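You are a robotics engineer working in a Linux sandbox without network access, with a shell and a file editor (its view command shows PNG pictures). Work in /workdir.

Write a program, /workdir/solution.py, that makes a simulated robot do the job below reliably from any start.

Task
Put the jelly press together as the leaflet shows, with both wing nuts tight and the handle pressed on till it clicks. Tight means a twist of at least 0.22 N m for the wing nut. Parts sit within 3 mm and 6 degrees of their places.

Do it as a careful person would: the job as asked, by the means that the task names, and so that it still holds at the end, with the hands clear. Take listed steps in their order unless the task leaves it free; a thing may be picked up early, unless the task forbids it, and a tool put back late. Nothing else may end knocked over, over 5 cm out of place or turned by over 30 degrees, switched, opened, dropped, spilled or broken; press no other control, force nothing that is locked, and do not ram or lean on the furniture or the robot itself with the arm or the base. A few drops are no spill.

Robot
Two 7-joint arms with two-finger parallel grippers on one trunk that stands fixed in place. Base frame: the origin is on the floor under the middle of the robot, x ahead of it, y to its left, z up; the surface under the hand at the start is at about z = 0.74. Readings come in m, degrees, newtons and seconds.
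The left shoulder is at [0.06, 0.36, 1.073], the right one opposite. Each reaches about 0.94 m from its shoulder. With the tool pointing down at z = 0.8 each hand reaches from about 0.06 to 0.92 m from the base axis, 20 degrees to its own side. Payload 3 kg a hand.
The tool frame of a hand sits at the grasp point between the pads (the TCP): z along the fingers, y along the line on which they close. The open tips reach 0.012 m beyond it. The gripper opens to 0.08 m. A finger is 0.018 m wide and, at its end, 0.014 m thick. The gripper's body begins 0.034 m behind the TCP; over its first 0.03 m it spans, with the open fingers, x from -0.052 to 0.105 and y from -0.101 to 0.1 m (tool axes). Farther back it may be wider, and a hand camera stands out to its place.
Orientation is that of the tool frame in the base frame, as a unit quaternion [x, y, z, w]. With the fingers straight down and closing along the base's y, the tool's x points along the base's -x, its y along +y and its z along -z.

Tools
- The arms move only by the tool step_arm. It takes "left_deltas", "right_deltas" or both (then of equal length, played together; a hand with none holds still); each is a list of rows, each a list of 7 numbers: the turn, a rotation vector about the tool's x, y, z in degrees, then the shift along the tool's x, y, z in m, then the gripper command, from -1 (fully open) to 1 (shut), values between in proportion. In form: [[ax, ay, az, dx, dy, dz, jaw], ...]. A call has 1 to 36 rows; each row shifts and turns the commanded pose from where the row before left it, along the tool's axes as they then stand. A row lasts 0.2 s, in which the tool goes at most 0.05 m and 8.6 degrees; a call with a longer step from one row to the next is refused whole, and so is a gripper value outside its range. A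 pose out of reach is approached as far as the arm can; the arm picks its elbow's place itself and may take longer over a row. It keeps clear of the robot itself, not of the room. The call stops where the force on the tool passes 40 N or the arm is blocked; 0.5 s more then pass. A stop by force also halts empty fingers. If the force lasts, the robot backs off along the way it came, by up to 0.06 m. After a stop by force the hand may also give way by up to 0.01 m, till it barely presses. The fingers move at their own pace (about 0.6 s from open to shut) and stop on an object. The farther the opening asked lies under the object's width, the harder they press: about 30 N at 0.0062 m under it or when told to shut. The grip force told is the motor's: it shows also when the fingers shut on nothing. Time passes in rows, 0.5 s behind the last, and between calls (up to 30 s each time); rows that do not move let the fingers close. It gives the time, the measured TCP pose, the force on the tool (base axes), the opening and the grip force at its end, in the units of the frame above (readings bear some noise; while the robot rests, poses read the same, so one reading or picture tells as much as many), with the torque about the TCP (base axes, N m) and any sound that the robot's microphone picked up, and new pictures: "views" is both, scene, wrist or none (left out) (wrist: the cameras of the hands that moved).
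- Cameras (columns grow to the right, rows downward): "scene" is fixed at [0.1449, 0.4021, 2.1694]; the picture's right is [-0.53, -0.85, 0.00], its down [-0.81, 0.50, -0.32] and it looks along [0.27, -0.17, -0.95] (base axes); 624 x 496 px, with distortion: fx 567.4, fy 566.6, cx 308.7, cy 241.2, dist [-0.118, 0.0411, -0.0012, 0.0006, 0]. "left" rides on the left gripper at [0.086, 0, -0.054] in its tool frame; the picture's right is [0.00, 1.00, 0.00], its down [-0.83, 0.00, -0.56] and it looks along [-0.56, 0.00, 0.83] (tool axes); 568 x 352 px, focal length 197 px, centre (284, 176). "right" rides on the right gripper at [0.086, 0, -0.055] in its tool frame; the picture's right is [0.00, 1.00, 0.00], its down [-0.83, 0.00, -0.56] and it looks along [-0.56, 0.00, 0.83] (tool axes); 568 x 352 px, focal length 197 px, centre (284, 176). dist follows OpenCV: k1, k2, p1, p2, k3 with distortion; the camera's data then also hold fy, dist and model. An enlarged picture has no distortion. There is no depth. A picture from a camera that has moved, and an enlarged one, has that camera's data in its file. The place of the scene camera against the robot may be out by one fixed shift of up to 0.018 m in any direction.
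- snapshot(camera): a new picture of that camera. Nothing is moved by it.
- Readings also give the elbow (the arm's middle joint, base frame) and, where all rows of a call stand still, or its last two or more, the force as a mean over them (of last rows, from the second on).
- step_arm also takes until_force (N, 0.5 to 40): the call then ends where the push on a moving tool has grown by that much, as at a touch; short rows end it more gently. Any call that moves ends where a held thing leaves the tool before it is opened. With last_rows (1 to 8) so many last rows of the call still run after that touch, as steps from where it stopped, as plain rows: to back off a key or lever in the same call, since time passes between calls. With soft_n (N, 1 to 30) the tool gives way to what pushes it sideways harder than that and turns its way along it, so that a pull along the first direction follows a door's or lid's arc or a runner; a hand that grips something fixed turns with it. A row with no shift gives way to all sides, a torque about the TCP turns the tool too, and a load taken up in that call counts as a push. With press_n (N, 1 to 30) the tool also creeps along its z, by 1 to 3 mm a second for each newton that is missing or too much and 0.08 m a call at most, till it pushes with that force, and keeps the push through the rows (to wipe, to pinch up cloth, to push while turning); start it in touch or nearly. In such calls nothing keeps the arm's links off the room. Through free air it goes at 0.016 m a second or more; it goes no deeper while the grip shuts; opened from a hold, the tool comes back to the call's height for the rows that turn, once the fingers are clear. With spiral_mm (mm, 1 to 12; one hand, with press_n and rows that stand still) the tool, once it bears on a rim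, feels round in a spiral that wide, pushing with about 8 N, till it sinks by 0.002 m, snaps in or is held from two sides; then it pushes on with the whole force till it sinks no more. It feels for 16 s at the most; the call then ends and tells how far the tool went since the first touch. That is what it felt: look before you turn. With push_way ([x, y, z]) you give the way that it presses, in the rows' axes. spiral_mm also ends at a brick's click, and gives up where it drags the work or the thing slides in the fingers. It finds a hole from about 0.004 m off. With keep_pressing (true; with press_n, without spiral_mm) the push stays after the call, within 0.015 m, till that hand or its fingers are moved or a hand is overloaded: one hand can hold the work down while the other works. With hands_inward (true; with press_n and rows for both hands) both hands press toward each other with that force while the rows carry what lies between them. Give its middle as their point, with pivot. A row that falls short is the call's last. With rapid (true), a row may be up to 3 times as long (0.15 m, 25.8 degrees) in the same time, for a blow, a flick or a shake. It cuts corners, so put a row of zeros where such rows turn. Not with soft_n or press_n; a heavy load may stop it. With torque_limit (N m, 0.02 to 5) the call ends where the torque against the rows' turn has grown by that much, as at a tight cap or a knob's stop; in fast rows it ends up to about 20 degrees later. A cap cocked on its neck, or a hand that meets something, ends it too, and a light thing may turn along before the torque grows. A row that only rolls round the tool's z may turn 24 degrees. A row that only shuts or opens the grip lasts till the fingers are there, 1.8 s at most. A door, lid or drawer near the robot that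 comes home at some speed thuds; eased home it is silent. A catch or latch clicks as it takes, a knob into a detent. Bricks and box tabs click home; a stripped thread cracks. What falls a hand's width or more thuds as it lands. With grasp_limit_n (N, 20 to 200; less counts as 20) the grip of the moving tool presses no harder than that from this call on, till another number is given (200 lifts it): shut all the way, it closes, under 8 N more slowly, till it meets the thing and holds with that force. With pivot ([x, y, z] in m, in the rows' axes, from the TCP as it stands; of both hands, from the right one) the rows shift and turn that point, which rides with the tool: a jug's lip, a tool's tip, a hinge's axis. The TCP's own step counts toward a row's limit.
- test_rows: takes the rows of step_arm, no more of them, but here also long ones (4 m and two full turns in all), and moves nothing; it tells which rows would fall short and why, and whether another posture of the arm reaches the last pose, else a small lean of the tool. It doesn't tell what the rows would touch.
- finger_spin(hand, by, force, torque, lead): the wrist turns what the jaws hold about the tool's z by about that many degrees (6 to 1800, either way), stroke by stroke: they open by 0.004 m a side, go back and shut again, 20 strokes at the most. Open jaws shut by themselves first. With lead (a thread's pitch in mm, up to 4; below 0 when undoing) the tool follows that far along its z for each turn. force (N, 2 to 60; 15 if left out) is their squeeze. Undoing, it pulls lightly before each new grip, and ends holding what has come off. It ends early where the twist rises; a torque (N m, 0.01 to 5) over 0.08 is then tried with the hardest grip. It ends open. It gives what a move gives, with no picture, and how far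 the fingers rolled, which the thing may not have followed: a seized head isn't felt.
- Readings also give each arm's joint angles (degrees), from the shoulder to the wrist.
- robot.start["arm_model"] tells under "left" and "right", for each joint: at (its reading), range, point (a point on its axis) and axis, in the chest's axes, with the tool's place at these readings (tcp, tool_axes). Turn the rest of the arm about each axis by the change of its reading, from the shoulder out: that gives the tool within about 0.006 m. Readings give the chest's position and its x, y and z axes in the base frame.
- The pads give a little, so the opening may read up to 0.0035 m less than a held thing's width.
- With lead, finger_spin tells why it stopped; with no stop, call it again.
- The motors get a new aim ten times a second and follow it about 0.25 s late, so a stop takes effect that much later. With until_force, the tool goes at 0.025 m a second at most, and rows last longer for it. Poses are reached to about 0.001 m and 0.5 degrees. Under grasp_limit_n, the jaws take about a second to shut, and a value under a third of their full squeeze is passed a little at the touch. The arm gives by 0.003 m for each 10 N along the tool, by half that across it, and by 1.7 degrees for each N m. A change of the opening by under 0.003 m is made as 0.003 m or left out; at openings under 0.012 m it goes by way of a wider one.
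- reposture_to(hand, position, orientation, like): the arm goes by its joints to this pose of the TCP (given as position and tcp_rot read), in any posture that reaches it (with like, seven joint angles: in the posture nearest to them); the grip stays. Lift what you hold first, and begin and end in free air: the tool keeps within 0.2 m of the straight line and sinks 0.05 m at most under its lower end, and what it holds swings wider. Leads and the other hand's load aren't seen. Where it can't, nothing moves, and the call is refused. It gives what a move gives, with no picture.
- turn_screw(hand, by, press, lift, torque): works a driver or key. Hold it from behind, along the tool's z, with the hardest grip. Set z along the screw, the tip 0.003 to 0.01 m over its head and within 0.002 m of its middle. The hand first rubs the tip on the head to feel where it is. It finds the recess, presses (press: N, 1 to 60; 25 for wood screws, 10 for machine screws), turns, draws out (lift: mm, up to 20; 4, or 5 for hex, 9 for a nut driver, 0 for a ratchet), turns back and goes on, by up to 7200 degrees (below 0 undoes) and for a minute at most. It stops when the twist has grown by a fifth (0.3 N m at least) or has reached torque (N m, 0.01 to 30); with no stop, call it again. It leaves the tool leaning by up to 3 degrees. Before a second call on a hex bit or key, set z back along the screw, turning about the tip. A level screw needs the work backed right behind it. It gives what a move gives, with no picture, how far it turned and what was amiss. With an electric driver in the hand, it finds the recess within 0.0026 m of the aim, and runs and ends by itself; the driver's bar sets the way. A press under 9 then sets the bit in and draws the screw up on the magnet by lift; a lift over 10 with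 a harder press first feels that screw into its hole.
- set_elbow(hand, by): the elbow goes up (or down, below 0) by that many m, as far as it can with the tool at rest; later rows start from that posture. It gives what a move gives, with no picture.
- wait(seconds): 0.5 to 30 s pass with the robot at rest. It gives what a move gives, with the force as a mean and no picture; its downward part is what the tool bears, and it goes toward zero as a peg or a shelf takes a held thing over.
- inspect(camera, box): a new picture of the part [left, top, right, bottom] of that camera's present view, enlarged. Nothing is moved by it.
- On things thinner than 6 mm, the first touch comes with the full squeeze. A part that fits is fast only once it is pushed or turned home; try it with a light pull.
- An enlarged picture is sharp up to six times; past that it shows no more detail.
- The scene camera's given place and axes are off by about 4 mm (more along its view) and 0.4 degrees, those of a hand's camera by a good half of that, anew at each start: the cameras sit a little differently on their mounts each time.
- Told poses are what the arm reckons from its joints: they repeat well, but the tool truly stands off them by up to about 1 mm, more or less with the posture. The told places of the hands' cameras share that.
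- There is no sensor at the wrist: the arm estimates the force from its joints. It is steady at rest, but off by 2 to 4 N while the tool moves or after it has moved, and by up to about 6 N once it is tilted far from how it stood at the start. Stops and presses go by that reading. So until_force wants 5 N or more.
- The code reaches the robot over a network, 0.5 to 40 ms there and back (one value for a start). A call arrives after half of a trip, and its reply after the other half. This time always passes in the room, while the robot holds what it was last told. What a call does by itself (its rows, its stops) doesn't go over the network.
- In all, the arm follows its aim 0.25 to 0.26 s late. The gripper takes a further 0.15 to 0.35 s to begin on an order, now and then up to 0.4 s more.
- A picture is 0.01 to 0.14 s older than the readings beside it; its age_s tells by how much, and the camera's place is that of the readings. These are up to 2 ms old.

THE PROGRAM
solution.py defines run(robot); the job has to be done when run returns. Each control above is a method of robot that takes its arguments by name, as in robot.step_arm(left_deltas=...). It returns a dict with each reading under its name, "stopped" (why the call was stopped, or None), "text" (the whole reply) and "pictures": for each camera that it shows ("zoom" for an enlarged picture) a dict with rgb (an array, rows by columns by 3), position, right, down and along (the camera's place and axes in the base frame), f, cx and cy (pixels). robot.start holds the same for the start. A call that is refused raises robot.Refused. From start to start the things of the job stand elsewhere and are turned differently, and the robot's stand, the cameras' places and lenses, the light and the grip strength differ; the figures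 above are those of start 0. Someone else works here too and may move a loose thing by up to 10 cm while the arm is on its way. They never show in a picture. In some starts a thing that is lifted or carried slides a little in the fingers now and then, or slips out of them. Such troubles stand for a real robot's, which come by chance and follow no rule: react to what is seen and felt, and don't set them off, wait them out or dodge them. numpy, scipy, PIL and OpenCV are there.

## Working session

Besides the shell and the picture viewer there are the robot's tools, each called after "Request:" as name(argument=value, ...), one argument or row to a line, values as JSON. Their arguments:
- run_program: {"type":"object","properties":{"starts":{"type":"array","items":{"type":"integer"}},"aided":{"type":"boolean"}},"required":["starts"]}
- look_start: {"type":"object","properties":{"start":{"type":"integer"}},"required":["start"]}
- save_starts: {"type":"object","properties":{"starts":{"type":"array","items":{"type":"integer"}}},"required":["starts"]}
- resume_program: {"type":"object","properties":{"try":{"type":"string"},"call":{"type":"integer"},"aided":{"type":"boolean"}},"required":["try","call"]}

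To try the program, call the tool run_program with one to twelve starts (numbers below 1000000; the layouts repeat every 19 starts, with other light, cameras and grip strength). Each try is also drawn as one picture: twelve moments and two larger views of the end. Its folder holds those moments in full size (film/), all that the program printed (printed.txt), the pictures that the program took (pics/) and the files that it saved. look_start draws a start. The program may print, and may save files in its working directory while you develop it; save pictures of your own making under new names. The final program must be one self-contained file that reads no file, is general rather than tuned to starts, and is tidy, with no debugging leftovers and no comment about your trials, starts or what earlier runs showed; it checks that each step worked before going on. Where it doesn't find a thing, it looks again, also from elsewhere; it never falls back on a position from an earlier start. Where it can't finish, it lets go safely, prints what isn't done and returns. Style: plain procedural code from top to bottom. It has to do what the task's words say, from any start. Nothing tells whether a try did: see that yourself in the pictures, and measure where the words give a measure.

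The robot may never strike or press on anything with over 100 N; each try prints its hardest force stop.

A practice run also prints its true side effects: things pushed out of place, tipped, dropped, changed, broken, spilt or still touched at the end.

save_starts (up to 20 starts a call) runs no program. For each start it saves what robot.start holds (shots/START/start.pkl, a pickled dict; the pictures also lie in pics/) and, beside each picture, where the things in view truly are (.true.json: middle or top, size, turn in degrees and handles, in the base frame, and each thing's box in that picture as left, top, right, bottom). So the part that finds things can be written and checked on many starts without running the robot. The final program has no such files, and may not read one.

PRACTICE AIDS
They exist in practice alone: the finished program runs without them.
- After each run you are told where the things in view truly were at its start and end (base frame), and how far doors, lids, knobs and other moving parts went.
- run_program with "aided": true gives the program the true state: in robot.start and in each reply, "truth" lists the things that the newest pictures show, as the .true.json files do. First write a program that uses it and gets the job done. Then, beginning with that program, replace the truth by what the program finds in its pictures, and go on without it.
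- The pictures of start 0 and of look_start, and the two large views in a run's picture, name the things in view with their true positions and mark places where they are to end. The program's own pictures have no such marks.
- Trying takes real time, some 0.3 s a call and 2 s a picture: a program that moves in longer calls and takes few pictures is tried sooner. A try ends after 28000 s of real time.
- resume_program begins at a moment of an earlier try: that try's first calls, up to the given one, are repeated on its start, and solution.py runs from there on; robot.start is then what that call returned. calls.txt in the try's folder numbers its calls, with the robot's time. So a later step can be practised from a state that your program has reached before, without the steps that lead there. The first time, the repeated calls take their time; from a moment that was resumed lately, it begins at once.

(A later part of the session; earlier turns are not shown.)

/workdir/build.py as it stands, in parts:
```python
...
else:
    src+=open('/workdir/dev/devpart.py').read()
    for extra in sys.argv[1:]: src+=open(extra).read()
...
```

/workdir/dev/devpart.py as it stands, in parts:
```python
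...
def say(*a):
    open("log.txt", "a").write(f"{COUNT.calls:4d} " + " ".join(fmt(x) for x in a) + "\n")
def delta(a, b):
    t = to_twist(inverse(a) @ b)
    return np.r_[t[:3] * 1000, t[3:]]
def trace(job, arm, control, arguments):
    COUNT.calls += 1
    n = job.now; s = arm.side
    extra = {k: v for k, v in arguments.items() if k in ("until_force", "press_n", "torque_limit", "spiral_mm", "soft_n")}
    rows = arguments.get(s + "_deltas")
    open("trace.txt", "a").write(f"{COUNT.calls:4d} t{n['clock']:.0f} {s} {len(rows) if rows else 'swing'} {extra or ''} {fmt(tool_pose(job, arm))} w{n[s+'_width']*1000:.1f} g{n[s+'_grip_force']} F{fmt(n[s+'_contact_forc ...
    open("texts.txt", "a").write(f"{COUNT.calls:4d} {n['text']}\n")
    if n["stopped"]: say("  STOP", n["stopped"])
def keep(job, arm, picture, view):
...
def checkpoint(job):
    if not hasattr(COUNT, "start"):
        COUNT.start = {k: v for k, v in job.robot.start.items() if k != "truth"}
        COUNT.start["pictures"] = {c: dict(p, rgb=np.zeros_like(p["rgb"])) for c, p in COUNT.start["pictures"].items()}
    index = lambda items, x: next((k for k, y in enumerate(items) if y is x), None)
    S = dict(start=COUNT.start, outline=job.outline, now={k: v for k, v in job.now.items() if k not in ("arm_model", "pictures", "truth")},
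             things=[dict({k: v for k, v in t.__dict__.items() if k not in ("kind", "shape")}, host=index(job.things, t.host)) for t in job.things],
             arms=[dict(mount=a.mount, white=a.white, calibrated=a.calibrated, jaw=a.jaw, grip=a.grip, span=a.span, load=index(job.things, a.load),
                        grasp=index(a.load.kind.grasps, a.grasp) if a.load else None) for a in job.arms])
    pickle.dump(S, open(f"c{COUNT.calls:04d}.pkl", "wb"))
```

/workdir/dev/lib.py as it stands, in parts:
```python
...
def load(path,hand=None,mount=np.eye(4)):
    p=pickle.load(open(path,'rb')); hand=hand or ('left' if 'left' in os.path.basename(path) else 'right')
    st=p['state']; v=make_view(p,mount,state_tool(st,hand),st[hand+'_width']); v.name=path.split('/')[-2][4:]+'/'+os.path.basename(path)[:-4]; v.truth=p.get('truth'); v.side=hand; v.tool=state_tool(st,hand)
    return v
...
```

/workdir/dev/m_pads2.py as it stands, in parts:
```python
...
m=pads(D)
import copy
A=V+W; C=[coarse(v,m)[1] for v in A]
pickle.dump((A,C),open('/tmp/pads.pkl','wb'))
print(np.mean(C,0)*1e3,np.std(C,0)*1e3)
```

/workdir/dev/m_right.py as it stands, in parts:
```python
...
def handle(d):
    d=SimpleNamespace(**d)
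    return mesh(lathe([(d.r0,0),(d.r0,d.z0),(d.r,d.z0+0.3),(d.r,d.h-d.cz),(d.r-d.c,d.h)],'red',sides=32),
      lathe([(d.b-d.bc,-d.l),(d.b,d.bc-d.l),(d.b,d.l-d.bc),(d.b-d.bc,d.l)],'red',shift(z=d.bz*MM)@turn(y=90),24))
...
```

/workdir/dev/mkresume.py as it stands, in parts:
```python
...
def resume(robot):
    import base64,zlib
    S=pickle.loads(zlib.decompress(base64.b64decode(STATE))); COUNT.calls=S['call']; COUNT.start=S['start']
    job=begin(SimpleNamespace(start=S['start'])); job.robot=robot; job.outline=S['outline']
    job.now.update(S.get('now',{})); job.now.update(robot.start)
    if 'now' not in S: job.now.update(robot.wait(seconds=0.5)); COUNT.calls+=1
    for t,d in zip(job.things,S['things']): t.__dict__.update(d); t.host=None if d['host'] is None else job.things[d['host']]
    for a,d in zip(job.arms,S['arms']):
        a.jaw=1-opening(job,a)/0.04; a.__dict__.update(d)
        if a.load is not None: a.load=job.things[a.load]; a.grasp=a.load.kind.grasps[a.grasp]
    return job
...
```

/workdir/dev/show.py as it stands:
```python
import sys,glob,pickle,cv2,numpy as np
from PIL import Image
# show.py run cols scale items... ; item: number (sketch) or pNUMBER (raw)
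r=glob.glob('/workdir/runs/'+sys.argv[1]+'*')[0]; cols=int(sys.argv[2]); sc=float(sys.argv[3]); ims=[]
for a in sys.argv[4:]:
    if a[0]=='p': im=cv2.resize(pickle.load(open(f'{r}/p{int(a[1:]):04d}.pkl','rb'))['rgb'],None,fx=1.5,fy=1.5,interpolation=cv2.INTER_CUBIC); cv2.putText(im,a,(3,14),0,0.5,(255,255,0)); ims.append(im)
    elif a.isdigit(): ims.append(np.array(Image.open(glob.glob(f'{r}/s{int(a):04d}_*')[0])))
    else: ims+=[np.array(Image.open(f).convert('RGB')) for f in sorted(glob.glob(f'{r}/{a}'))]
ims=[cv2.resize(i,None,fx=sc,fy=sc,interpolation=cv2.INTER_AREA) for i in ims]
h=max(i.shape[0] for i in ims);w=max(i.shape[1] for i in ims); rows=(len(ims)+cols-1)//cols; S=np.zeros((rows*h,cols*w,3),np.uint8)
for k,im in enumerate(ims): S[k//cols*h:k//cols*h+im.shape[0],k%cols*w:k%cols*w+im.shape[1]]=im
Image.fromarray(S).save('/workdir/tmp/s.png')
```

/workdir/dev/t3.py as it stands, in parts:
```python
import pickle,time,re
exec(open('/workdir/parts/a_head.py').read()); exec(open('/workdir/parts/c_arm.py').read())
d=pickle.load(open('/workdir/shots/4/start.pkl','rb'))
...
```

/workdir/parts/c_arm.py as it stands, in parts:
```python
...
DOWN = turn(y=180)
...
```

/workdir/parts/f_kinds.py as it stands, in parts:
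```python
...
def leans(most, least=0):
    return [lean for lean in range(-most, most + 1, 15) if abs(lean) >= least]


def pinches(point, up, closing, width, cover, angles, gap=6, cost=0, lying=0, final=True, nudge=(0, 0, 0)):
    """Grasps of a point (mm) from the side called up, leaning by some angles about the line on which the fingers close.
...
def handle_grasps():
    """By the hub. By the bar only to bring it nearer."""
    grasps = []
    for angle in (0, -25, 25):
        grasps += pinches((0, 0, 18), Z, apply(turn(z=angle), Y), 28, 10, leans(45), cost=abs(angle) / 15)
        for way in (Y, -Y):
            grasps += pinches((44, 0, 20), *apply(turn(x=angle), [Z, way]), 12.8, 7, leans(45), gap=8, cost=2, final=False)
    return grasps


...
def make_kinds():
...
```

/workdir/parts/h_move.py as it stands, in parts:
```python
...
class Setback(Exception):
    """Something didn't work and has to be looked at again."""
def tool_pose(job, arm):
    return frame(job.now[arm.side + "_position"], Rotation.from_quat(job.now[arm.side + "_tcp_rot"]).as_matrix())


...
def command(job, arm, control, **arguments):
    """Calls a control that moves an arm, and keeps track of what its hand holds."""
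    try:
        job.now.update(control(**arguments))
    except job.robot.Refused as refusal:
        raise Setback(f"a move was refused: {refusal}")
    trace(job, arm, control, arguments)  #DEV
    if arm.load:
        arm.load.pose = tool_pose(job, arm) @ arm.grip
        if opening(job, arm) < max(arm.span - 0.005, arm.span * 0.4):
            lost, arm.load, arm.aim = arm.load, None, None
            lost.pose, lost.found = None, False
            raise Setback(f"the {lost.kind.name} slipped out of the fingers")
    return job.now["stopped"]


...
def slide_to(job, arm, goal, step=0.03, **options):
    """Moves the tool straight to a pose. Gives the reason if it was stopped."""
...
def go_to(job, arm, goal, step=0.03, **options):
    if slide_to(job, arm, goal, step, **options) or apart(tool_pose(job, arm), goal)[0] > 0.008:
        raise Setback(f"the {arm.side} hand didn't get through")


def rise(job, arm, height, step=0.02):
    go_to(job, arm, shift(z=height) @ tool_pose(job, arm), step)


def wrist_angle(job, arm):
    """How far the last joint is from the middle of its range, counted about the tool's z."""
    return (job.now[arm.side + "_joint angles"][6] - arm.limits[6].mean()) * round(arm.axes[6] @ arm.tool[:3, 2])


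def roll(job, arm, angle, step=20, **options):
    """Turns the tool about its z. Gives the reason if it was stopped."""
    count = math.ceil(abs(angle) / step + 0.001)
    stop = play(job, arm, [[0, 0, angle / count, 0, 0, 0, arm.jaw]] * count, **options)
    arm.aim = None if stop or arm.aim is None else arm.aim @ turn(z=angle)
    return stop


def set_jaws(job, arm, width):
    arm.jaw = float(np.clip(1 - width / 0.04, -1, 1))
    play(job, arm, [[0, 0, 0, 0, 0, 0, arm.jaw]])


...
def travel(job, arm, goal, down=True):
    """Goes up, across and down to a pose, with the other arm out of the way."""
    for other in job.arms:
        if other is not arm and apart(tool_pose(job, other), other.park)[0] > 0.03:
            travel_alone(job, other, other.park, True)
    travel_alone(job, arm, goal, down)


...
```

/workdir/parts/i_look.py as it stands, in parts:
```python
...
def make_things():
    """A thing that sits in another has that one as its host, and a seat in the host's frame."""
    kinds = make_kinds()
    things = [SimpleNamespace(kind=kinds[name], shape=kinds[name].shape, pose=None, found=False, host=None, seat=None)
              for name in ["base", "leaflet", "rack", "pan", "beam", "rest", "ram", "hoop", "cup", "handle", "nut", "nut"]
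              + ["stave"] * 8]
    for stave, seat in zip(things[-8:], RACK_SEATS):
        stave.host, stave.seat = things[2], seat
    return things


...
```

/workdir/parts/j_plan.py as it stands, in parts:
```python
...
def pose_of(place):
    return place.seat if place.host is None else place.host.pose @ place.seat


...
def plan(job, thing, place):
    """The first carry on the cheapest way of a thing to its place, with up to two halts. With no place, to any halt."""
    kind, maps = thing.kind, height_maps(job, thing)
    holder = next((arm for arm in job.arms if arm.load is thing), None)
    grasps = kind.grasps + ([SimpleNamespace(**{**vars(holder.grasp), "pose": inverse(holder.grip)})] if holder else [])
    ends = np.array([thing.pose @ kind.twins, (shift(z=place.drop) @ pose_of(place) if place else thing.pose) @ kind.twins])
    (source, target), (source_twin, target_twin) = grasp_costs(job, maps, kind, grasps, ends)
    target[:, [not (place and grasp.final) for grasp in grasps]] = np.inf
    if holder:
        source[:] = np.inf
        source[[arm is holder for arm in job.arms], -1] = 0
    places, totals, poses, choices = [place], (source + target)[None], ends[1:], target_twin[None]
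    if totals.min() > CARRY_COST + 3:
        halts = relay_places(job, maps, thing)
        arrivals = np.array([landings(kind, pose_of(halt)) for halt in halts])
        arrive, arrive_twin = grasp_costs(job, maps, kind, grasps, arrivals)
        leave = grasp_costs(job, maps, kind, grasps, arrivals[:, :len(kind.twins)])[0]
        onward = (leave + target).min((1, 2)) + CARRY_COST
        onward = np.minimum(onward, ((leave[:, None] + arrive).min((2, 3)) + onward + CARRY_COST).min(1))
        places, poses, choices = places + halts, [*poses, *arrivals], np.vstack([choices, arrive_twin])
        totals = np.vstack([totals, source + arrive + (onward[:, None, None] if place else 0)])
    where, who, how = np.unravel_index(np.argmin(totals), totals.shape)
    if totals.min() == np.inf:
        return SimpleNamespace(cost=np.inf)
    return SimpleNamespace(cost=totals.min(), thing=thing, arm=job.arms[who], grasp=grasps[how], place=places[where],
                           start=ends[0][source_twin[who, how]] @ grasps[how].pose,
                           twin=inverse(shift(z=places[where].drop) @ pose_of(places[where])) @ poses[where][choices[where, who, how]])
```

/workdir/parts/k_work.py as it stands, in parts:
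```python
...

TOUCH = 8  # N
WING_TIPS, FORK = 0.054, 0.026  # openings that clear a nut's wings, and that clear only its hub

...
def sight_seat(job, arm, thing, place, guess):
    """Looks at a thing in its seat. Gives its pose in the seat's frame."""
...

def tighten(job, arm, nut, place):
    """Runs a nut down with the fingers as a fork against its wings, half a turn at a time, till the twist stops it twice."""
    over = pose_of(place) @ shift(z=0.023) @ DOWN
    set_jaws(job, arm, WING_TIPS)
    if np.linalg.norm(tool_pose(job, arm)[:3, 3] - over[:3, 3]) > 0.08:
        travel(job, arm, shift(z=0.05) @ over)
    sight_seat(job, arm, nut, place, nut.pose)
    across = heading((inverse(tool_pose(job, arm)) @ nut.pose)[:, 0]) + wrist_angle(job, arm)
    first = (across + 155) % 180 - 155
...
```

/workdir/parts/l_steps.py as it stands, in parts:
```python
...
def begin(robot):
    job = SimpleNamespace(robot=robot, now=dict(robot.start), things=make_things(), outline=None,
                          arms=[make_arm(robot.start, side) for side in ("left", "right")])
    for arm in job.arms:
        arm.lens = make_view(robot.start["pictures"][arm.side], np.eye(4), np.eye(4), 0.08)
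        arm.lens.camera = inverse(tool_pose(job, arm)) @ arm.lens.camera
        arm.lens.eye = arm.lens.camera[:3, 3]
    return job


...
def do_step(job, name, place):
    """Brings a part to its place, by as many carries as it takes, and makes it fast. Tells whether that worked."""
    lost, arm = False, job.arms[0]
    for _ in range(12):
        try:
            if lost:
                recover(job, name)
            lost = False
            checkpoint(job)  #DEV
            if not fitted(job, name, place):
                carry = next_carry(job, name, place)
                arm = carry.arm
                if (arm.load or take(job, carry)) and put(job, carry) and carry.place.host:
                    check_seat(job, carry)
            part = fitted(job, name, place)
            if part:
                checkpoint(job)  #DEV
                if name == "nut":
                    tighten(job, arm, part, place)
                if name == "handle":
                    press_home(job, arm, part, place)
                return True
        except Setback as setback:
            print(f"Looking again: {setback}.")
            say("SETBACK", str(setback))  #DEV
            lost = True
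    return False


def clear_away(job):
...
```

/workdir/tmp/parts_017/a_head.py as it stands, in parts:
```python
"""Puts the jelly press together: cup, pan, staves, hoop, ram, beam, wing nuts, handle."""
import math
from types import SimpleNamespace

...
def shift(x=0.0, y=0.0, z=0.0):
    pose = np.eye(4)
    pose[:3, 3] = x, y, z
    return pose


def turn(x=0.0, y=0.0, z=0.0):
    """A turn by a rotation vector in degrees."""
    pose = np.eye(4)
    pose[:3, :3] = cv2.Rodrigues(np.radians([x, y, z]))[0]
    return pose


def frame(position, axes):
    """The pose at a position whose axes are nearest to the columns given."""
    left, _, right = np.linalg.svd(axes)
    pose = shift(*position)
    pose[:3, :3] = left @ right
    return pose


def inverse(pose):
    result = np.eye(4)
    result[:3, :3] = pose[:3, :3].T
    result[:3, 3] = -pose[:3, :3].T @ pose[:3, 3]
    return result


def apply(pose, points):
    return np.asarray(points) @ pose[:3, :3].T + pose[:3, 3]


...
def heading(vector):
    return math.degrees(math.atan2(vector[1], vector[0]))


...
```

```bash
cd /workdir; grep -n "" runs/027_start16/log.txt | awk -F: '{print $2 $3}' | awk '$1>=566 && $1<=620' | cut -c1-170; echo ...; awk '$1>=685' runs/027_start16/log.txt | cut -c1-200; python dev/show.py 027 2 1 570 578 581 695
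```

```text
 566   place 0.95 (0.6 1.0 -0.7 0.1 0.1 -0.0)
 566   seated 0.88 (-0.1 -0.0 -0.0 -0.3 0.1 -54.7)
 566 PLAN handle 0.99 right 28.00 0.00 True [0.7739 -0.2887 0.7600 h-121 t180]
 570 look_at handle 1.81 (-1.0 -2.1 -1.4 0.0 0.0 -1.3)
 573   between 0.90 (0.0 -0.4 -0.1 0.2 0.3 -0.0)
 574 gripped handle 28.00 27.30 (-0.0 0.2 -0.1 0.0 0.2 0.2)
 578   load 0.88 (0.8 -0.9 -0.3 -0.2 0.2 0.0)
 578   place 1.00 (3.4 -0.7 0.0 -0.0 -0.0 0.3)
 581   load 0.88 (0.2 -0.3 0.5 0.1 0.3 0.1)
 581   place 0.97 (4.1 0.3 0.1 0.0 -0.0 -0.0)
 582   above (0.7 0.1 0.2 -0.1 -0.2 -0.1)
 583   STOP stopped in row 7 (right hand) the force on the tool changed by as much as was asked; the commanded pose now lies on the row's line, as far along as the tool g
 583   down (0.8 -0.6 -13.6 -0.2 -0.1 -0.1) (0.4 -2.3 0.0)
 585   load 0.87 (-0.4 0.4 -0.3 -0.1 -0.2 -0.2)
 585   place 0.99 (-0.8 -0.7 -0.1 -0.0 0.0 0.6)
 586   above (-0.8 0.7 0.4 -0.1 0.2 0.2)
 587   STOP stopped in row 6 (right hand) the force on the tool changed by as much as was asked; the commanded pose now lies on the row's line, as far along as the tool g
 587   down (-0.7 -0.1 -13.9 -0.1 0.2 0.2) (0.7 -0.6 0.3)
 589   load 0.87 (-0.1 -0.1 -0.1 -0.0 -0.0 0.1)
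 589   place 0.96 (-0.4 -0.3 -0.1 -0.0 0.0 0.4)
 590   above (0.8 -0.6 0.3 0.1 0.1 -0.0)
 591   STOP stopped in row 6 (right hand) the force on the tool changed by as much as was asked; the commanded pose now lies on the row's line, as far along as the tool g
 591   down (0.9 -0.3 -14.4 0.1 0.1 -0.0) (1.5 -1.3 -0.7)
 593   load 0.85 (0.3 0.1 0.1 -0.0 -0.1 -0.1)
 593   place 0.99 (-0.2 0.5 -0.0 0.0 -0.0 -0.8)
 594   above (-0.2 0.6 -0.3 0.2 0.1 -0.1)
 595   STOP stopped in row 6 (right hand) the force on the tool changed by as much as was asked; the commanded pose now lies on the row's line, as far along as the tool g
 595   down (-0.4 0.6 -14.2 0.2 0.1 -0.1) (0.3 -1.0 0.0)
 597   load 0.86 (-0.5 0.0 0.0 -0.2 -1.3 0.3)
 597   place 0.99 (-0.4 -0.4 -0.2 -0.0 0.0 0.8)
 598   above (-0.6 -0.7 -0.1 0.1 -0.5 0.1)
 599   STOP stopped in row 6 (right hand) the force on the tool changed by as much as was asked; the commanded pose now lies on the row's line, as far along as the tool g
 599   down (-0.6 -0.9 -14.5 0.1 -0.5 0.1) (1.7 -1.2 -1.3)
 601   load 0.89 (0.2 -0.3 0.3 0.2 1.4 -0.1)
 601   place 0.97 (1.9 0.7 0.0 0.0 -0.0 -0.9)
 602   above (0.6 0.1 0.3 0.2 0.5 0.1)
 603   STOP stopped in row 6 (right hand) the force on the tool changed by as much as was asked; the commanded pose now lies on the row's line, as far along as the tool g
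 603   down (0.9 0.4 -13.9 0.0 0.4 0.1) (-0.8 -2.6 1.0)
 604 SETBACK the handle doesn't go in
 612 PLAN handle 0.59 right 28.00 0.00 True [0.3300 -0.6204 1.1503 h135 t180]
 617   load 0.88 (-0.1 0.2 -0.4 0.0 -0.2 0.0)
 617   place 0.99 (1.6 -1.7 0.0 0.0 -0.0 -0.4)
 620   load 0.88 (0.1 -0.0 0.2 -0.1 0.1 -0.1)
 620   place 1.00 (0.8 -0.1 -0.1 -0.0 -0.0 0.7)
...
 690 PLAN handle 0.59 right 28.00 0.00 True [0.3296 -0.6204 1.1501 h135 t180]
 695   load 0.88 (-0.3 0.1 0.7 0.2 0.5 -5.5)
 695   place 0.96 (-1.3 -1.0 0.3 -0.0 -0.0 -0.5)
 698   load 0.88 (-0.3 0.2 -0.3 0.1 -0.2 0.1)
 698   place 0.99 (-0.1 -0.0 0.2 -0.0 -0.0 0.2)
 699   above (-0.6 -0.0 -0.2 0.0 0.1 0.0)
 700   down (-0.9 -0.3 0.1 0.0 0.3 0.2) (0.7 -2.3 2.8)
 703   place 0.94 (-0.3 -0.4 -0.1 -0.0 -0.0 -0.2)
 703   seated 0.89 (0.2 -0.3 0.2 0.2 0.5 0.1)
 706   STOP stopped in row 21 (right hand): the force on the tool changed by as much as was asked; the commanded pose now lies on the row's line, as far along as the tool got
 706   press 10 (-0.2 -0.6 -1.1 -0.2 -0.1 -0.0) (-0.6 -0.3 1.1) []
 708   STOP stopped in row 11 (right hand): the force on the tool changed by as much as was asked; the commanded pose now lies on the row's line, as far along as the tool got
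 708   press 15 (-0.3 -0.1 -0.7 0.4 -0.0 -0.0) (1.7 -0.9 0.2) []
 710   STOP stopped in row 13 (right hand): the force on the tool changed by as much as was asked; the commanded pose now lies on the row's line, as far along as the tool got
 710   press 20 (0.5 0.2 -0.0 -0.1 -0.1 -0.0) (-0.8 -0.4 0.1) ['heard: snap']
 712   STOP stopped in row 13 (right hand): the force on the tool changed by as much as was asked; the commanded pose now lies on the row's line, as far along as the tool got
 712   press 25 (0.3 0.3 0.2 -0.2 -0.1 -0.0) (-0.8 0.4 -0.4) []
 714   STOP stopped in row 13 (right hand): the force on the tool changed by as much as was asked; the commanded pose now lies on the row's line, as far along as the tool got
 714   press 30 (-0.8 -0.0 0.2 0.3 0.0 -0.0) (-0.2 -1.4 1.2) []
 716   press 35 (-0.0 -0.0 0.3 0.0 -0.2 -0.0) (-5.5 -6.5 25.0) []
 717 SETBACK the right hand didn't get through
 735   STOP stopped in row 24 (right hand): the force on the tool changed by as much as was asked; the commanded pose now lies on the row's line, as far along as the tool got
 735   press 10 (0.1 0.0 0.1 0.0 0.1 0.0) (2.3 -1.6 -0.3) []
 737   STOP stopped in row 11 (right hand): the force on the tool changed by as much as was asked; the commanded pose now lies on the row's line, as far along as the tool got
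 737   press 15 (0.1 0.5 0.3 0.0 0.1 0.0) (0.5 -0.3 0.2) []
 739   STOP stopped in row 12 (right hand): the force on the tool changed by as much as was asked; the commanded pose now lies on the row's line, as far along as the tool got
 739   press 20 (0.3 0.2 0.2 -0.1 -0.1 0.0) (-1.0 -1.0 1.5) []
 741   STOP stopped in row 13 (right hand): the force on the tool changed by as much as was asked; the commanded pose now lies on the row's line, as far along as the tool got
 741   press 25 (-0.5 -0.5 0.2 -0.1 -0.1 0.0) (0.9 -0.4 0.7) []
 743   press 30 (0.4 0.2 0.4 -0.3 -0.2 -0.1) (-6.4 -7.2 27.4) []
 744 SETBACK the right hand didn't get through
 759 search leaflet 1.11 [0.8147 0.0147 0.7411 h-5 t0]
 762   STOP stopped in row 21 (right hand): the force on the tool changed by as much as was asked; the commanded pose now lies on the row's line, as far along as the tool got
 762   press 10 (0.8 0.8 0.3 -0.0 0.0 -0.0) (0.3 -2.2 0.3) []
 764   STOP stopped in row 11 (right hand): the force on the tool changed by as much as was asked; the commanded pose now lies on the row's line, as far along as the tool got
 764   press 15 (-0.2 0.5 -0.1 0.1 -0.0 -0.0) (-0.2 -0.6 1.2) []
 766   STOP stopped in row 12 (right hand): the force on the tool changed by as much as was asked; the commanded pose now lies on the row's line, as far along as the tool got
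 766   press 20 (-0.0 0.6 0.2 0.1 -0.0 -0.0) (0.2 0.0 -0.8) []
 768   STOP stopped in row 13 (right hand): the force on the tool changed by as much as was asked; the commanded pose now lies on the row's line, as far along as the tool got
 768   press 25 (0.2 -0.4 -0.0 -0.3 0.2 -0.0) (-0.5 -1.8 0.4) []
 770   press 30 (-0.0 0.6 0.5 -0.2 -0.3 -0.0) (-3.3 -6.1 25.4) []
 771 SETBACK the right hand didn't get through
 789   STOP stopped in row 23 (right hand): the force on the tool changed by as much as was asked; the commanded pose now lies on the row's line, as far along as the tool got
 789   press 10 (0.1 -0.4 0.2 -0.2 0.2 0.0) (2.0 -0.5 0.1) []
 791   STOP stopped in row 11 (right hand): the force on the tool changed by as much as was asked; the commanded pose now lies on the row's line, as far along as the tool got
 791   press 15 (-0.0 0.0 0.2 0.2 -0.1 0.0) (1.3 -1.4 1.8) []
 793   STOP stopped in row 12 (right hand): the force on the tool changed by as much as was asked; the commanded pose now lies on the row's line, as far along as the tool got
 793   press 20 (0.8 0.0 0.2 -0.2 0.2 0.1) (0.6 -0.9 0.8) []
 795   STOP stopped in row 13 (right hand): the force on the tool changed by as much as was asked; the commanded pose now lies on the row's line, as far along as the tool got
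 795   press 25 (-0.1 -0.4 0.3 -0.2 -0.5 -0.3) (0.5 -0.2 0.6) []
 797   press 30 (-0.3 0.3 0.3 -0.1 -0.2 0.2) (-4.0 -7.5 24.3) []
 798 SETBACK the right hand didn't get through
 816   STOP stopped in row 22 (right hand): the force on the tool changed by as much as was asked; the commanded pose now lies on the row's line, as far along as the tool got
 816   press 10 (0.1 0.6 0.1 0.0 0.0 0.0) (2.9 -2.0 -0.3) []
 818   STOP stopped in row 10 (right hand): the force on the tool changed by as much as was asked; the commanded pose now lies on the row's line, as far along as the tool got
 818   press 15 (0.3 0.2 0.2 0.0 0.0 0.0) (0.5 -0.9 0.6) []
 820   STOP stopped in row 12 (right hand): the force on the tool changed by as much as was asked; the commanded pose now lies on the row's line, as far along as the tool got
 820   press 20 (-0.5 -0.1 0.2 0.0 0.0 0.0) (-0.9 -0.4 0.2) []
 822   STOP stopped in row 13 (right hand): the force on the tool changed by as much as was asked; the commanded pose now lies on the row's line, as far along as the tool got
 822   press 25 (0.4 -0.3 0.2 -0.2 -0.1 0.1) (-0.8 -2.5 1.0) []
 824   press 30 (-0.3 0.5 0.4 -0.2 -0.1 -0.1) (-5.1 -4.9 25.7) []
 825 SETBACK the right hand didn't get through
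 843   STOP stopped in row 24 (right hand): the force on the tool changed by as much as was asked; the commanded pose now lies on the row's line, as far along as the tool got
 843   press 10 (-0.9 -0.2 0.1 -0.1 -0.1 -0.0) (-0.7 -1.8 -0.5) []
 845   STOP stopped in row 11 (right hand): the force on the tool changed by as much as was asked; the commanded pose now lies on the row's line, as far along as the tool got
 845   press 15 (0.1 -0.4 0.2 -0.1 -0.1 -0.0) (2.0 -1.2 0.9) []
 847   STOP stopped in row 12 (right hand): the force on the tool changed by as much as was asked; the commanded pose now lies on the row's line, as far along as the tool got
 847   press 20 (-0.3 0.0 0.3 -0.1 -0.0 -0.0) (-0.9 -2.8 0.2) []
 849   STOP stopped in row 13 (right hand): the force on the tool changed by as much as was asked; the commanded pose now lies on the row's line, as far along as the tool got
 849   press 25 (-0.0 0.0 0.1 -0.1 -0.0 -0.0) (0.2 -1.1 0.4) []
 851   press 30 (0.1 0.2 0.2 -0.1 -0.1 -0.1) (-6.0 -7.1 25.6) []
 852 SETBACK the right hand didn't get through
 870   STOP stopped in row 24 (right hand): the force on the tool changed by as much as was asked; the commanded pose now lies on the row's line, as far along as the tool got
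 870   press 10 (-0.2 1.4 0.2 0.1 0.0 -0.0) (1.7 -2.6 -1.1) []
 872   STOP stopped in row 11 (right hand): the force on the tool changed by as much as was asked; the commanded pose now lies on the row's line, as far along as the tool got
 872   press 15 (0.3 0.0 0.1 0.1 0.0 -0.0) (0.2 0.1 -0.8) []
 874   STOP stopped in row 12 (right hand): the force on the tool changed by as much as was asked; the commanded pose now lies on the row's line, as far along as the tool got
 874   press 20 (-0.1 0.5 0.1 -0.3 0.1 -0.0) (-0.7 -1.1 1.5) []
 876   STOP stopped in row 13 (right hand): the force on the tool changed by as much as was asked; the commanded pose now lies on the row's line, as far along as the tool got
 876   press 25 (-0.0 -0.2 -0.0 0.1 0.0 -0.1) (2.1 0.3 -1.0) []
 878   press 30 (0.3 -0.2 0.4 -0.1 -0.2 -0.0) (-2.8 -6.4 24.9) []
 879 SETBACK the right hand didn't get through
 897   STOP stopped in row 22 (right hand): the force on the tool changed by as much as was asked; the commanded pose now lies on the row's line, as far along as the tool got
 897   press 10 (-0.0 0.4 0.1 0.1 0.1 0.0) (0.4 -1.2 0.2) []
 899   STOP stopped in row 12 (right hand): the force on the tool changed by as much as was asked; the commanded pose now lies on the row's line, as far along as the tool got
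 899   press 15 (0.1 0.1 0.2 -0.2 -0.2 0.0) (1.1 -0.4 0.5) []
 901   STOP stopped in row 13 (right hand): the force on the tool changed by as much as was asked; the commanded pose now lies on the row's line, as far along as the tool got
 901   press 20 (-0.2 0.3 0.1 0.0 0.0 0.0) (0.7 -2.2 -0.3) []
 903   STOP stopped in row 13 (right hand): the force on the tool changed by as much as was asked; the commanded pose now lies on the row's line, as far along as the tool got
 903   press 25 (0.7 -0.4 0.1 0.0 0.0 0.0) (3.4 -2.5 0.6) []
 905   press 30 (-0.8 -0.4 0.3 -0.3 -0.2 0.0) (-6.6 -4.5 26.2) []
 906 SETBACK the right hand didn't get through
 924   STOP stopped in row 22 (right hand): the force on the tool changed by as much as was asked; the commanded pose now lies on the row's line, as far along as the tool got
 924   press 10 (0.2 0.5 0.2 0.2 0.1 -0.0) (1.3 -0.2 -1.2) []
 926   STOP stopped in row 11 (right hand): the force on the tool changed by as much as was asked; the commanded pose now lies on the row's line, as far along as the tool got
 926   press 15 (0.5 0.3 0.3 -0.2 0.1 -0.1) (0.8 -1.1 0.3) []
 928   STOP stopped in row 13 (right hand): the force on the tool changed by as much as was asked; the commanded pose now lies on the row's line, as far along as the tool got
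 928   press 20 (-0.3 -0.3 0.3 -0.3 -0.1 -0.1) (0.9 -2.4 1.0) []
 930   STOP stopped in row 13 (right hand): the force on the tool changed by as much as was asked; the commanded pose now lies on the row's line, as far along as the tool got
 930   press 25 (-0.1 -0.2 0.2 0.1 -0.2 -0.1) (1.9 -0.5 2.4) []
 932   press 30 (0.2 0.1 0.3 -0.2 0.1 0.3) (-5.8 -8.1 25.3) []
 933 SETBACK the right hand didn't get through
```

View /workdir/tmp/s.png

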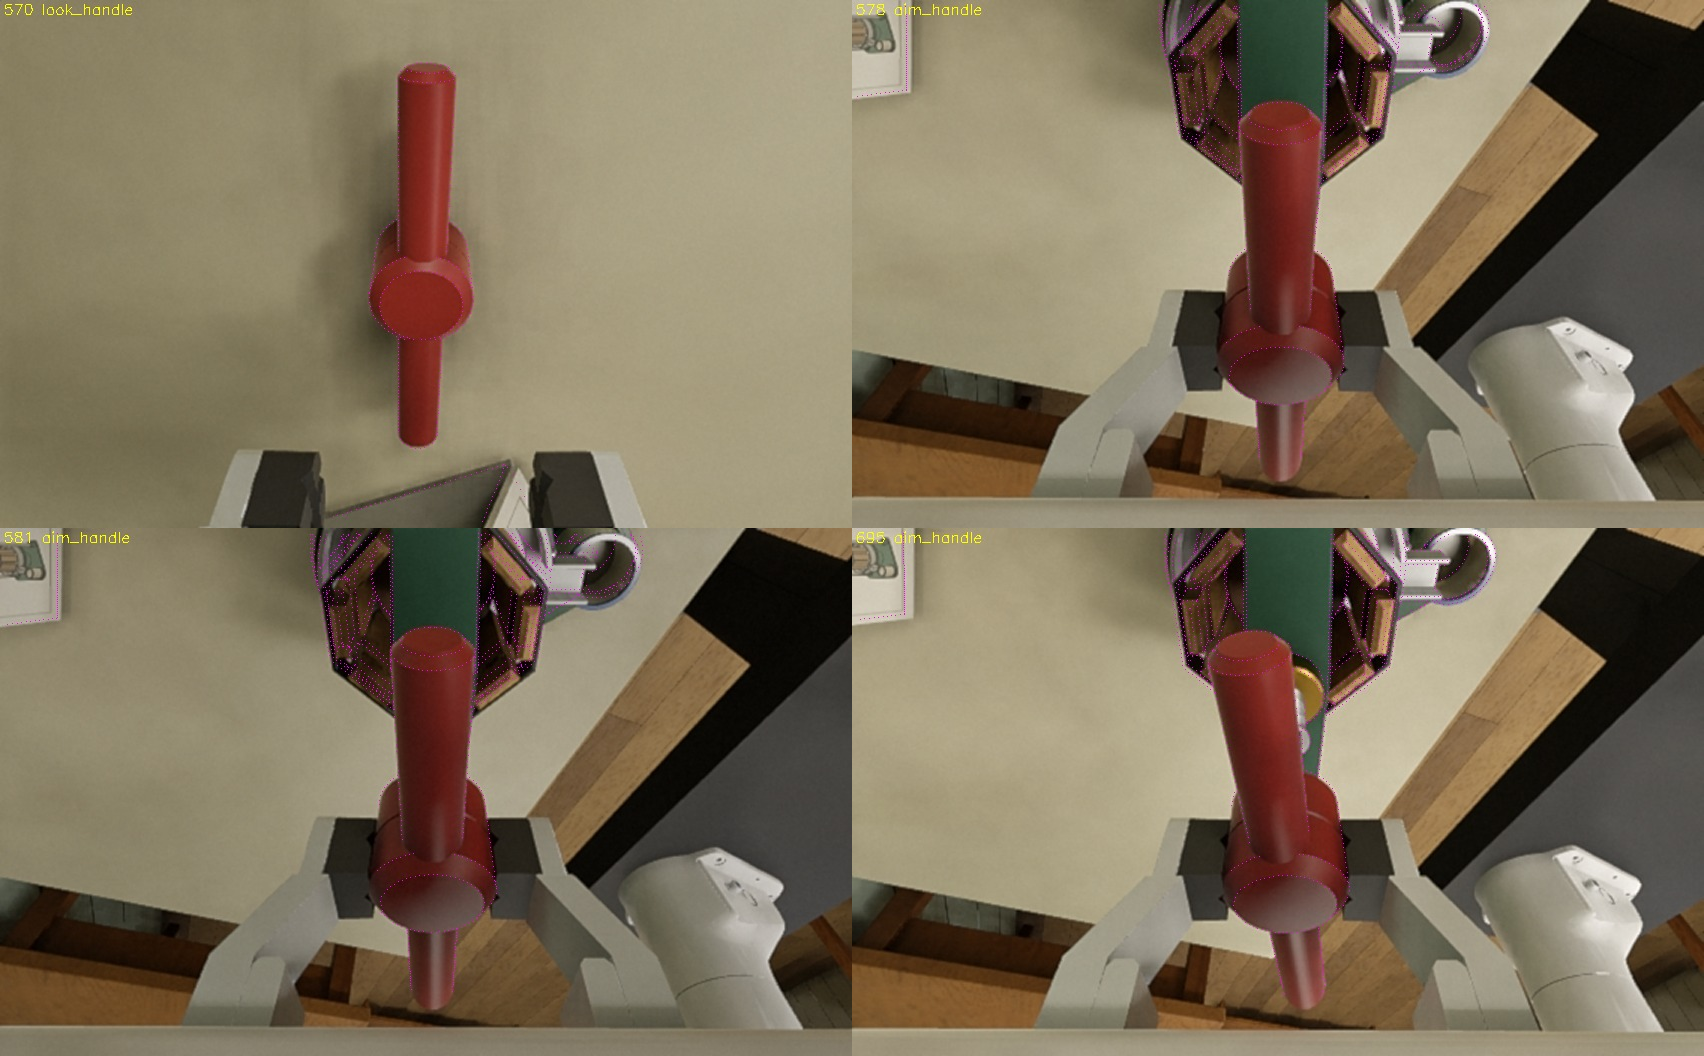

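```bash
cd /workdir; python - <<'E'
import re
def sub(f,a,b,n=1):
    s=open('parts/'+f).read(); assert s.count(a)>=1,(f,a); open('parts/'+f,'w').write(s.replace(a,b) if n==0 else s.replace(a,b,n))
sub('f_kinds.py','''    """By the hub. By the bar only to bring it nearer."""
    grasps = []
    for angle in (0, -25, 25):
        grasps += pinches((0, 0, 18), Z, apply(turn(z=angle), Y), 28, 10, leans(45), cost=abs(angle) / 15)
''','''    """By the hub, with the bar askew so that it doesn't hide the spindle. Other ways only to bring it nearer."""
    grasps = []
    for angle in (0, -24, 24):
        grasps += pinches((0, 0, 18), Z, apply(turn(z=angle), Y), 28, 10, leans(45), final=angle != 0)
''')
sub('h_move.py','''    trace(job, arm, control, arguments)  #DEV
''','''    trace(job, arm, control, arguments)  #DEV
    job.sounds += [line for line in job.now["text"].splitlines() if line.startswith("heard")]
''')
s=open('parts/k_work.py').read()
i=s.index('def tighten(')
s=s[:i]+'''def straight_over(job, arm, place, height):
    """The pose of a tool that points down from some height over a place, turned as it now is."""
    return shift(*apply(pose_of(place), [0, 0, height])) @ turn(z=heading(tool_pose(job, arm)[:, 0]) + 180) @ DOWN


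def hover(job, arm, part, place, width, height):
    """Brings the open hand over a fitted part and looks at it."""
    set_jaws(job, arm, width)
    point = apply(pose_of(place), [0, 0, height])
    if np.linalg.norm(tool_pose(job, arm)[:3, 3] - point) > 0.06:
        travel(job, arm, shift(*point) @ turn(z=heading(point - arm.shoulder)) @ DOWN)
    sight_seat(job, arm, part, place, part.pose)


def wind_back(job, arm, wings):
    """Rolls the hand back till its fingers stand on both sides of a nut's wings. Gives the stroke that it then has."""
    across = heading((inverse(tool_pose(job, arm)) @ wings)[:, 0]) + wrist_angle(job, arm)
    first = (across + 155) % 180 - 155
    roll(job, arm, first - wrist_angle(job, arm))
    return min(130 - first, 225)


def tighten(job, arm, nut, place):
    """Runs a nut down with the fingers as a fork against its wings, half a turn at a time, till the twist stops it twice."""
    hover(job, arm, nut, place, WING_TIPS, 0.075)
    stroke = wind_back(job, arm, nut.pose)
    go_to(job, arm, straight_over(job, arm, place, 0.053))
    go_to(job, arm, straight_over(job, arm, place, 0.023), 0.005, until_force=TOUCH)
    for _ in range(22):
        set_jaws(job, arm, FORK)
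        tight = roll(job, arm, stroke, 12, torque_limit=TWIST)
        if tight:
            roll(job, arm, -15)
            tight = roll(job, arm, 40, 4, torque_limit=TWIST)
        wings = tool_pose(job, arm) @ turn(z=-45) @ DOWN
        if tight:
            roll(job, arm, -10)
        set_jaws(job, arm, WING_TIPS)
        if tight:
            break
        stroke = wind_back(job, arm, wings)
    rise(job, arm, 0.04)
    seen = sight_seat(job, arm, nut, place, frame(pose_of(place)[:3, 3], wings[:3, :3]))
    nut.seat = place.seat @ shift(z=max(0, seen[2, 3])) @ turn(z=heading(seen[:, 0]))
    if not tight or seen[2, 3] > 0.002:
        raise Setback("the nut isn't tight")


def press_home(job, arm, handle, place):
    """Presses the handle down with the shut fingers till it clicks."""
    hover(job, arm, handle, place, 0.05, 0.075)
    go_to(job, arm, straight_over(job, arm, place, 0.06))
    set_jaws(job, arm, 0)
    for force in (24, 30, 36):
        slide_to(job, arm, straight_over(job, arm, place, 0.01), 0.002, until_force=force)
        say("  press", force, delta(straight_over(job, arm, place, 0.04), tool_pose(job, arm)), str(job.sounds))  #DEV
        go_to(job, arm, straight_over(job, arm, place, 0.05), 0.01)
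        clicked = any("snap" in sound or "click" in sound for sound in job.sounds)
        if clicked:
            break
    rise(job, arm, 0.03)
    set_jaws(job, arm, 0.05)
    if sight_seat(job, arm, handle, place, handle.pose)[2, 3] > 0.002 or not clicked:
        raise Setback("the handle hasn't clicked home")
'''
s=s.replace('''TOUCH = 8  # N
''','''TOUCH, TWIST = 8, 0.8  # the force (N) that ends a gentle move, and the twist (N m) that ends the turning of a nut
''')
open('parts/k_work.py','w').write(s)
sub('i_look.py','''    kinds = make_kinds()
    things = [SimpleNamespace(kind=kinds[name], shape=kinds[name].shape, pose=None, found=False, host=None, seat=None)
              for name in ["base", "leaflet", "rack", "pan", "beam", "rest", "ram", "hoop", "cup", "handle", "nut", "nut"]
              + ["stave"] * 8]
''','''    kinds = make_kinds()
    things = [SimpleNamespace(kind=kinds[name], shape=kinds[name].shape, grasps=copy.deepcopy(kinds[name].grasps),
                              pose=None, found=False, host=None, seat=None)
              for name in ["base", "leaflet", "rack", "pan", "beam", "rest", "ram", "hoop", "cup", "handle", "nut", "nut"]
              + ["stave"] * 8]
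''')
sub('a_head.py','import math\n','import copy\nimport math\n')
sub('j_plan.py','grasps = kind.grasps + (','grasps = thing.grasps + (')
sub('l_steps.py','things=make_things(), outline=None,','things=make_things(), outline=None, sounds=[],')
sub('l_steps.py','''    lost, arm = False, job.arms[0]
    for _ in range(12):
        try:
''','''    lost, arm = False, job.arms[0]
    job.sounds.clear()
    for _ in range(12):
        carry = None
        try:
''')
sub('l_steps.py','''            lost = True
''','''            lost = True
            if carry:  # other grasps get their turn
                (arm.grasp if arm.load else carry.grasp).cost += 1.5
''')
s=open('dev/devpart.py').read()
s=s.replace('if k not in ("kind", "shape")','if k not in ("kind", "shape", "grasps")').replace('index(a.load.kind.grasps, a.grasp)','index(a.load.grasps, a.grasp)')
s=s.replace('''    if n["stopped"]: say("  STOP", n["stopped"])''','''    if n["stopped"] and "as much as was asked" not in n["stopped"]: say("  STOP", n["stopped"][:110])
    for l in n["text"].splitlines():
        if l.startswith("heard"): say("  HEARD", l)''')
open('dev/devpart.py','w').write(s)
s=open('dev/mkresume.py').read(); open('dev/mkresume.py','w').write(s.replace('a.load.kind.grasps[','a.load.grasps['))
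E
python build.py; cat dev/t8.py; ls tmp/lay*
```

```text
1559 lines
# offline planning on surveyed layouts
from lib import *
import lib
exec(open('devpart.py').read(),lib.__dict__)
lib.say=lambda *a:None
def why(job,t,place):
    maps=height_maps(job,t); k=t.kind
    for nm,P in(('src',t.pose),('dst',shift(z=place.drop)@pose_of(place))):
        print(k.name,nm,lib.fmt(P))
        for g in (k.grasps if k.name!='nut' or nm=='src' else k.grasps[:1]):
          for tw in k.twins[:8]:
            T=(P@tw@g.pose)[None]
            if T[0,2,2]>0.1 or abs(T[0,2,1])>.45: continue
            f=headroom(maps[2],carried(T,finger_points(g.opening)))[0]; b=headroom(maps[4],carried(T,BODY))[0]
            H=T.copy(); H[0,2,3]=max(1.02,T[0,2,3]+k.fit[2]+.025) if T[0,2,3]>.81 else .92
            ik=[]
            for arm in job.arms: q,ok=solve(arm,T); ik.append(f"{arm.side[0]}{int(ok[0])}{int(solve(arm,H,q)[1][0])}{int(arm_room(maps,arm,q)[0]>0)}")
            if f>0.001 and b>-0.02: print(f'   w{g.width*1e3:.0f} lean {180-tilt(T[0]):.0f} cam{heading(T[0,:,0]):.0f} z{T[0,2,0]:.1f} f{f*1e3:.0f} b{b*1e3:.0f}',*ik)
for s in map(int,sys.argv[1:]):
    r=glob.glob(f'/workdir/runs/01[23]_start{s}')[0]
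    start=pickle.load(open(f'/workdir/shots/{s}/start.pkl','rb'))
    job=begin(SimpleNamespace(start=start))
    cache=f'/workdir/tmp/lay{s}.pkl'
    if not os.path.exists(cache):
        M={}
        for h in('left','right'): v=load(r+f'/f_{h}.pkl'); M[h]=camera_mount(v,v.tool)[0]
        V=[load(f,mount=M['left' if 'left' in f else 'right']) for f in sorted(glob.glob(r+'/v_*.pkl'))]
        for k,v in enumerate(V): v.odds=colour_odds(v,table_colour(V[k//2*2]))
        job.outline=cv2.convexHull(np.vstack([table_outline(v) for v in V]).astype(np.float32))[:,0]
        locate(job,V); pickle.dump((job.outline,[(t.pose,t.found) for t in job.things]),open(cache,'wb'))
    job.outline,P=pickle.load(open(cache,'rb'))
    for t,(p,f) in zip(job.things,P): t.pose,t.found=p,f
    base=job.things[0]; K={t.kind.name:t.kind for t in job.things}
    steps=leaflet_steps(job)[:13]+[('nut',make_place(base,shift(x,0,0.214),(),K['nut'])) for x in(-.095,.095)]+[('handle',make_place(base,shift(0,0,0.249),(),K['handle']))]
    out=[]; t0=time.time()
    def at(arm,T):
        job.now[arm.side+'_position']=T[:3,3]; job.now[arm.side+'_tcp_rot']=Rotation.from_matrix(T[:3,:3]).as_quat(); job.now[arm.side+'_joint angles']=solve(arm,T[None])[0][0]
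    for arm in job.arms: at(arm,arm.park)
    def rt(arm,T):
        try: st=route(job,arm,T); at(arm,T); return f"{len(st)}:{chain(arm,st[-1][None])[0][0,2,3]:.2f}"
        except Setback: at(arm,T); return 'NOWAY'
    for name,place in steps:
        for k in range(4):
            loose=[t for t in named(job,name) if t.found and t.host is not base]
            c=min([plan(job,t,place) for t in loose[:3]],key=lambda c:c.cost); t=c.thing; arm=c.arm
            if c.cost==np.inf: out.append(f'{name} FAIL'); (why(job,t,place) if os.environ.get('WHY') else 0); t.host,t.seat=base,place.seat; t.pose=pose_of(place); break
            arm.jaw=1-c.grasp.opening/0.04
            a=rt(arm,shift(z=.07)@c.start); at(arm,shift(z=0.02)@c.start); arm.load=t; arm.grip=inverse(c.grasp.pose); end=pose_of(c.place)@c.twin@c.grasp.pose
            b=rt(arm,shift(z=c.place.rise)@end); arm.load=None; at(arm,shift(z=0.06)@end)
            out.append(f"{name[:3]} {arm.side[0]} {c.cost:.1f} w{c.grasp.width*1e3:.0f} l{180-tilt(c.start):.0f}/{180-tilt(end):.0f} {a} {b}"+('' if c.place is place else ' RELAY'))
            t.pose=pose_of(c.place); t.host,t.seat=c.place.host,c.place.seat
            if c.place is place: break
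    print('START',s,round(time.time()-t0),'s:',' | '.join(out))
tmp/lay0.pkl
tmp/lay12.pkl
tmp/lay14.pkl
tmp/lay16.pkl
tmp/lay17.pkl
tmp/lay2.pkl
tmp/lay4.pkl
tmp/lay6.pkl
tmp/lay9.pkl
```

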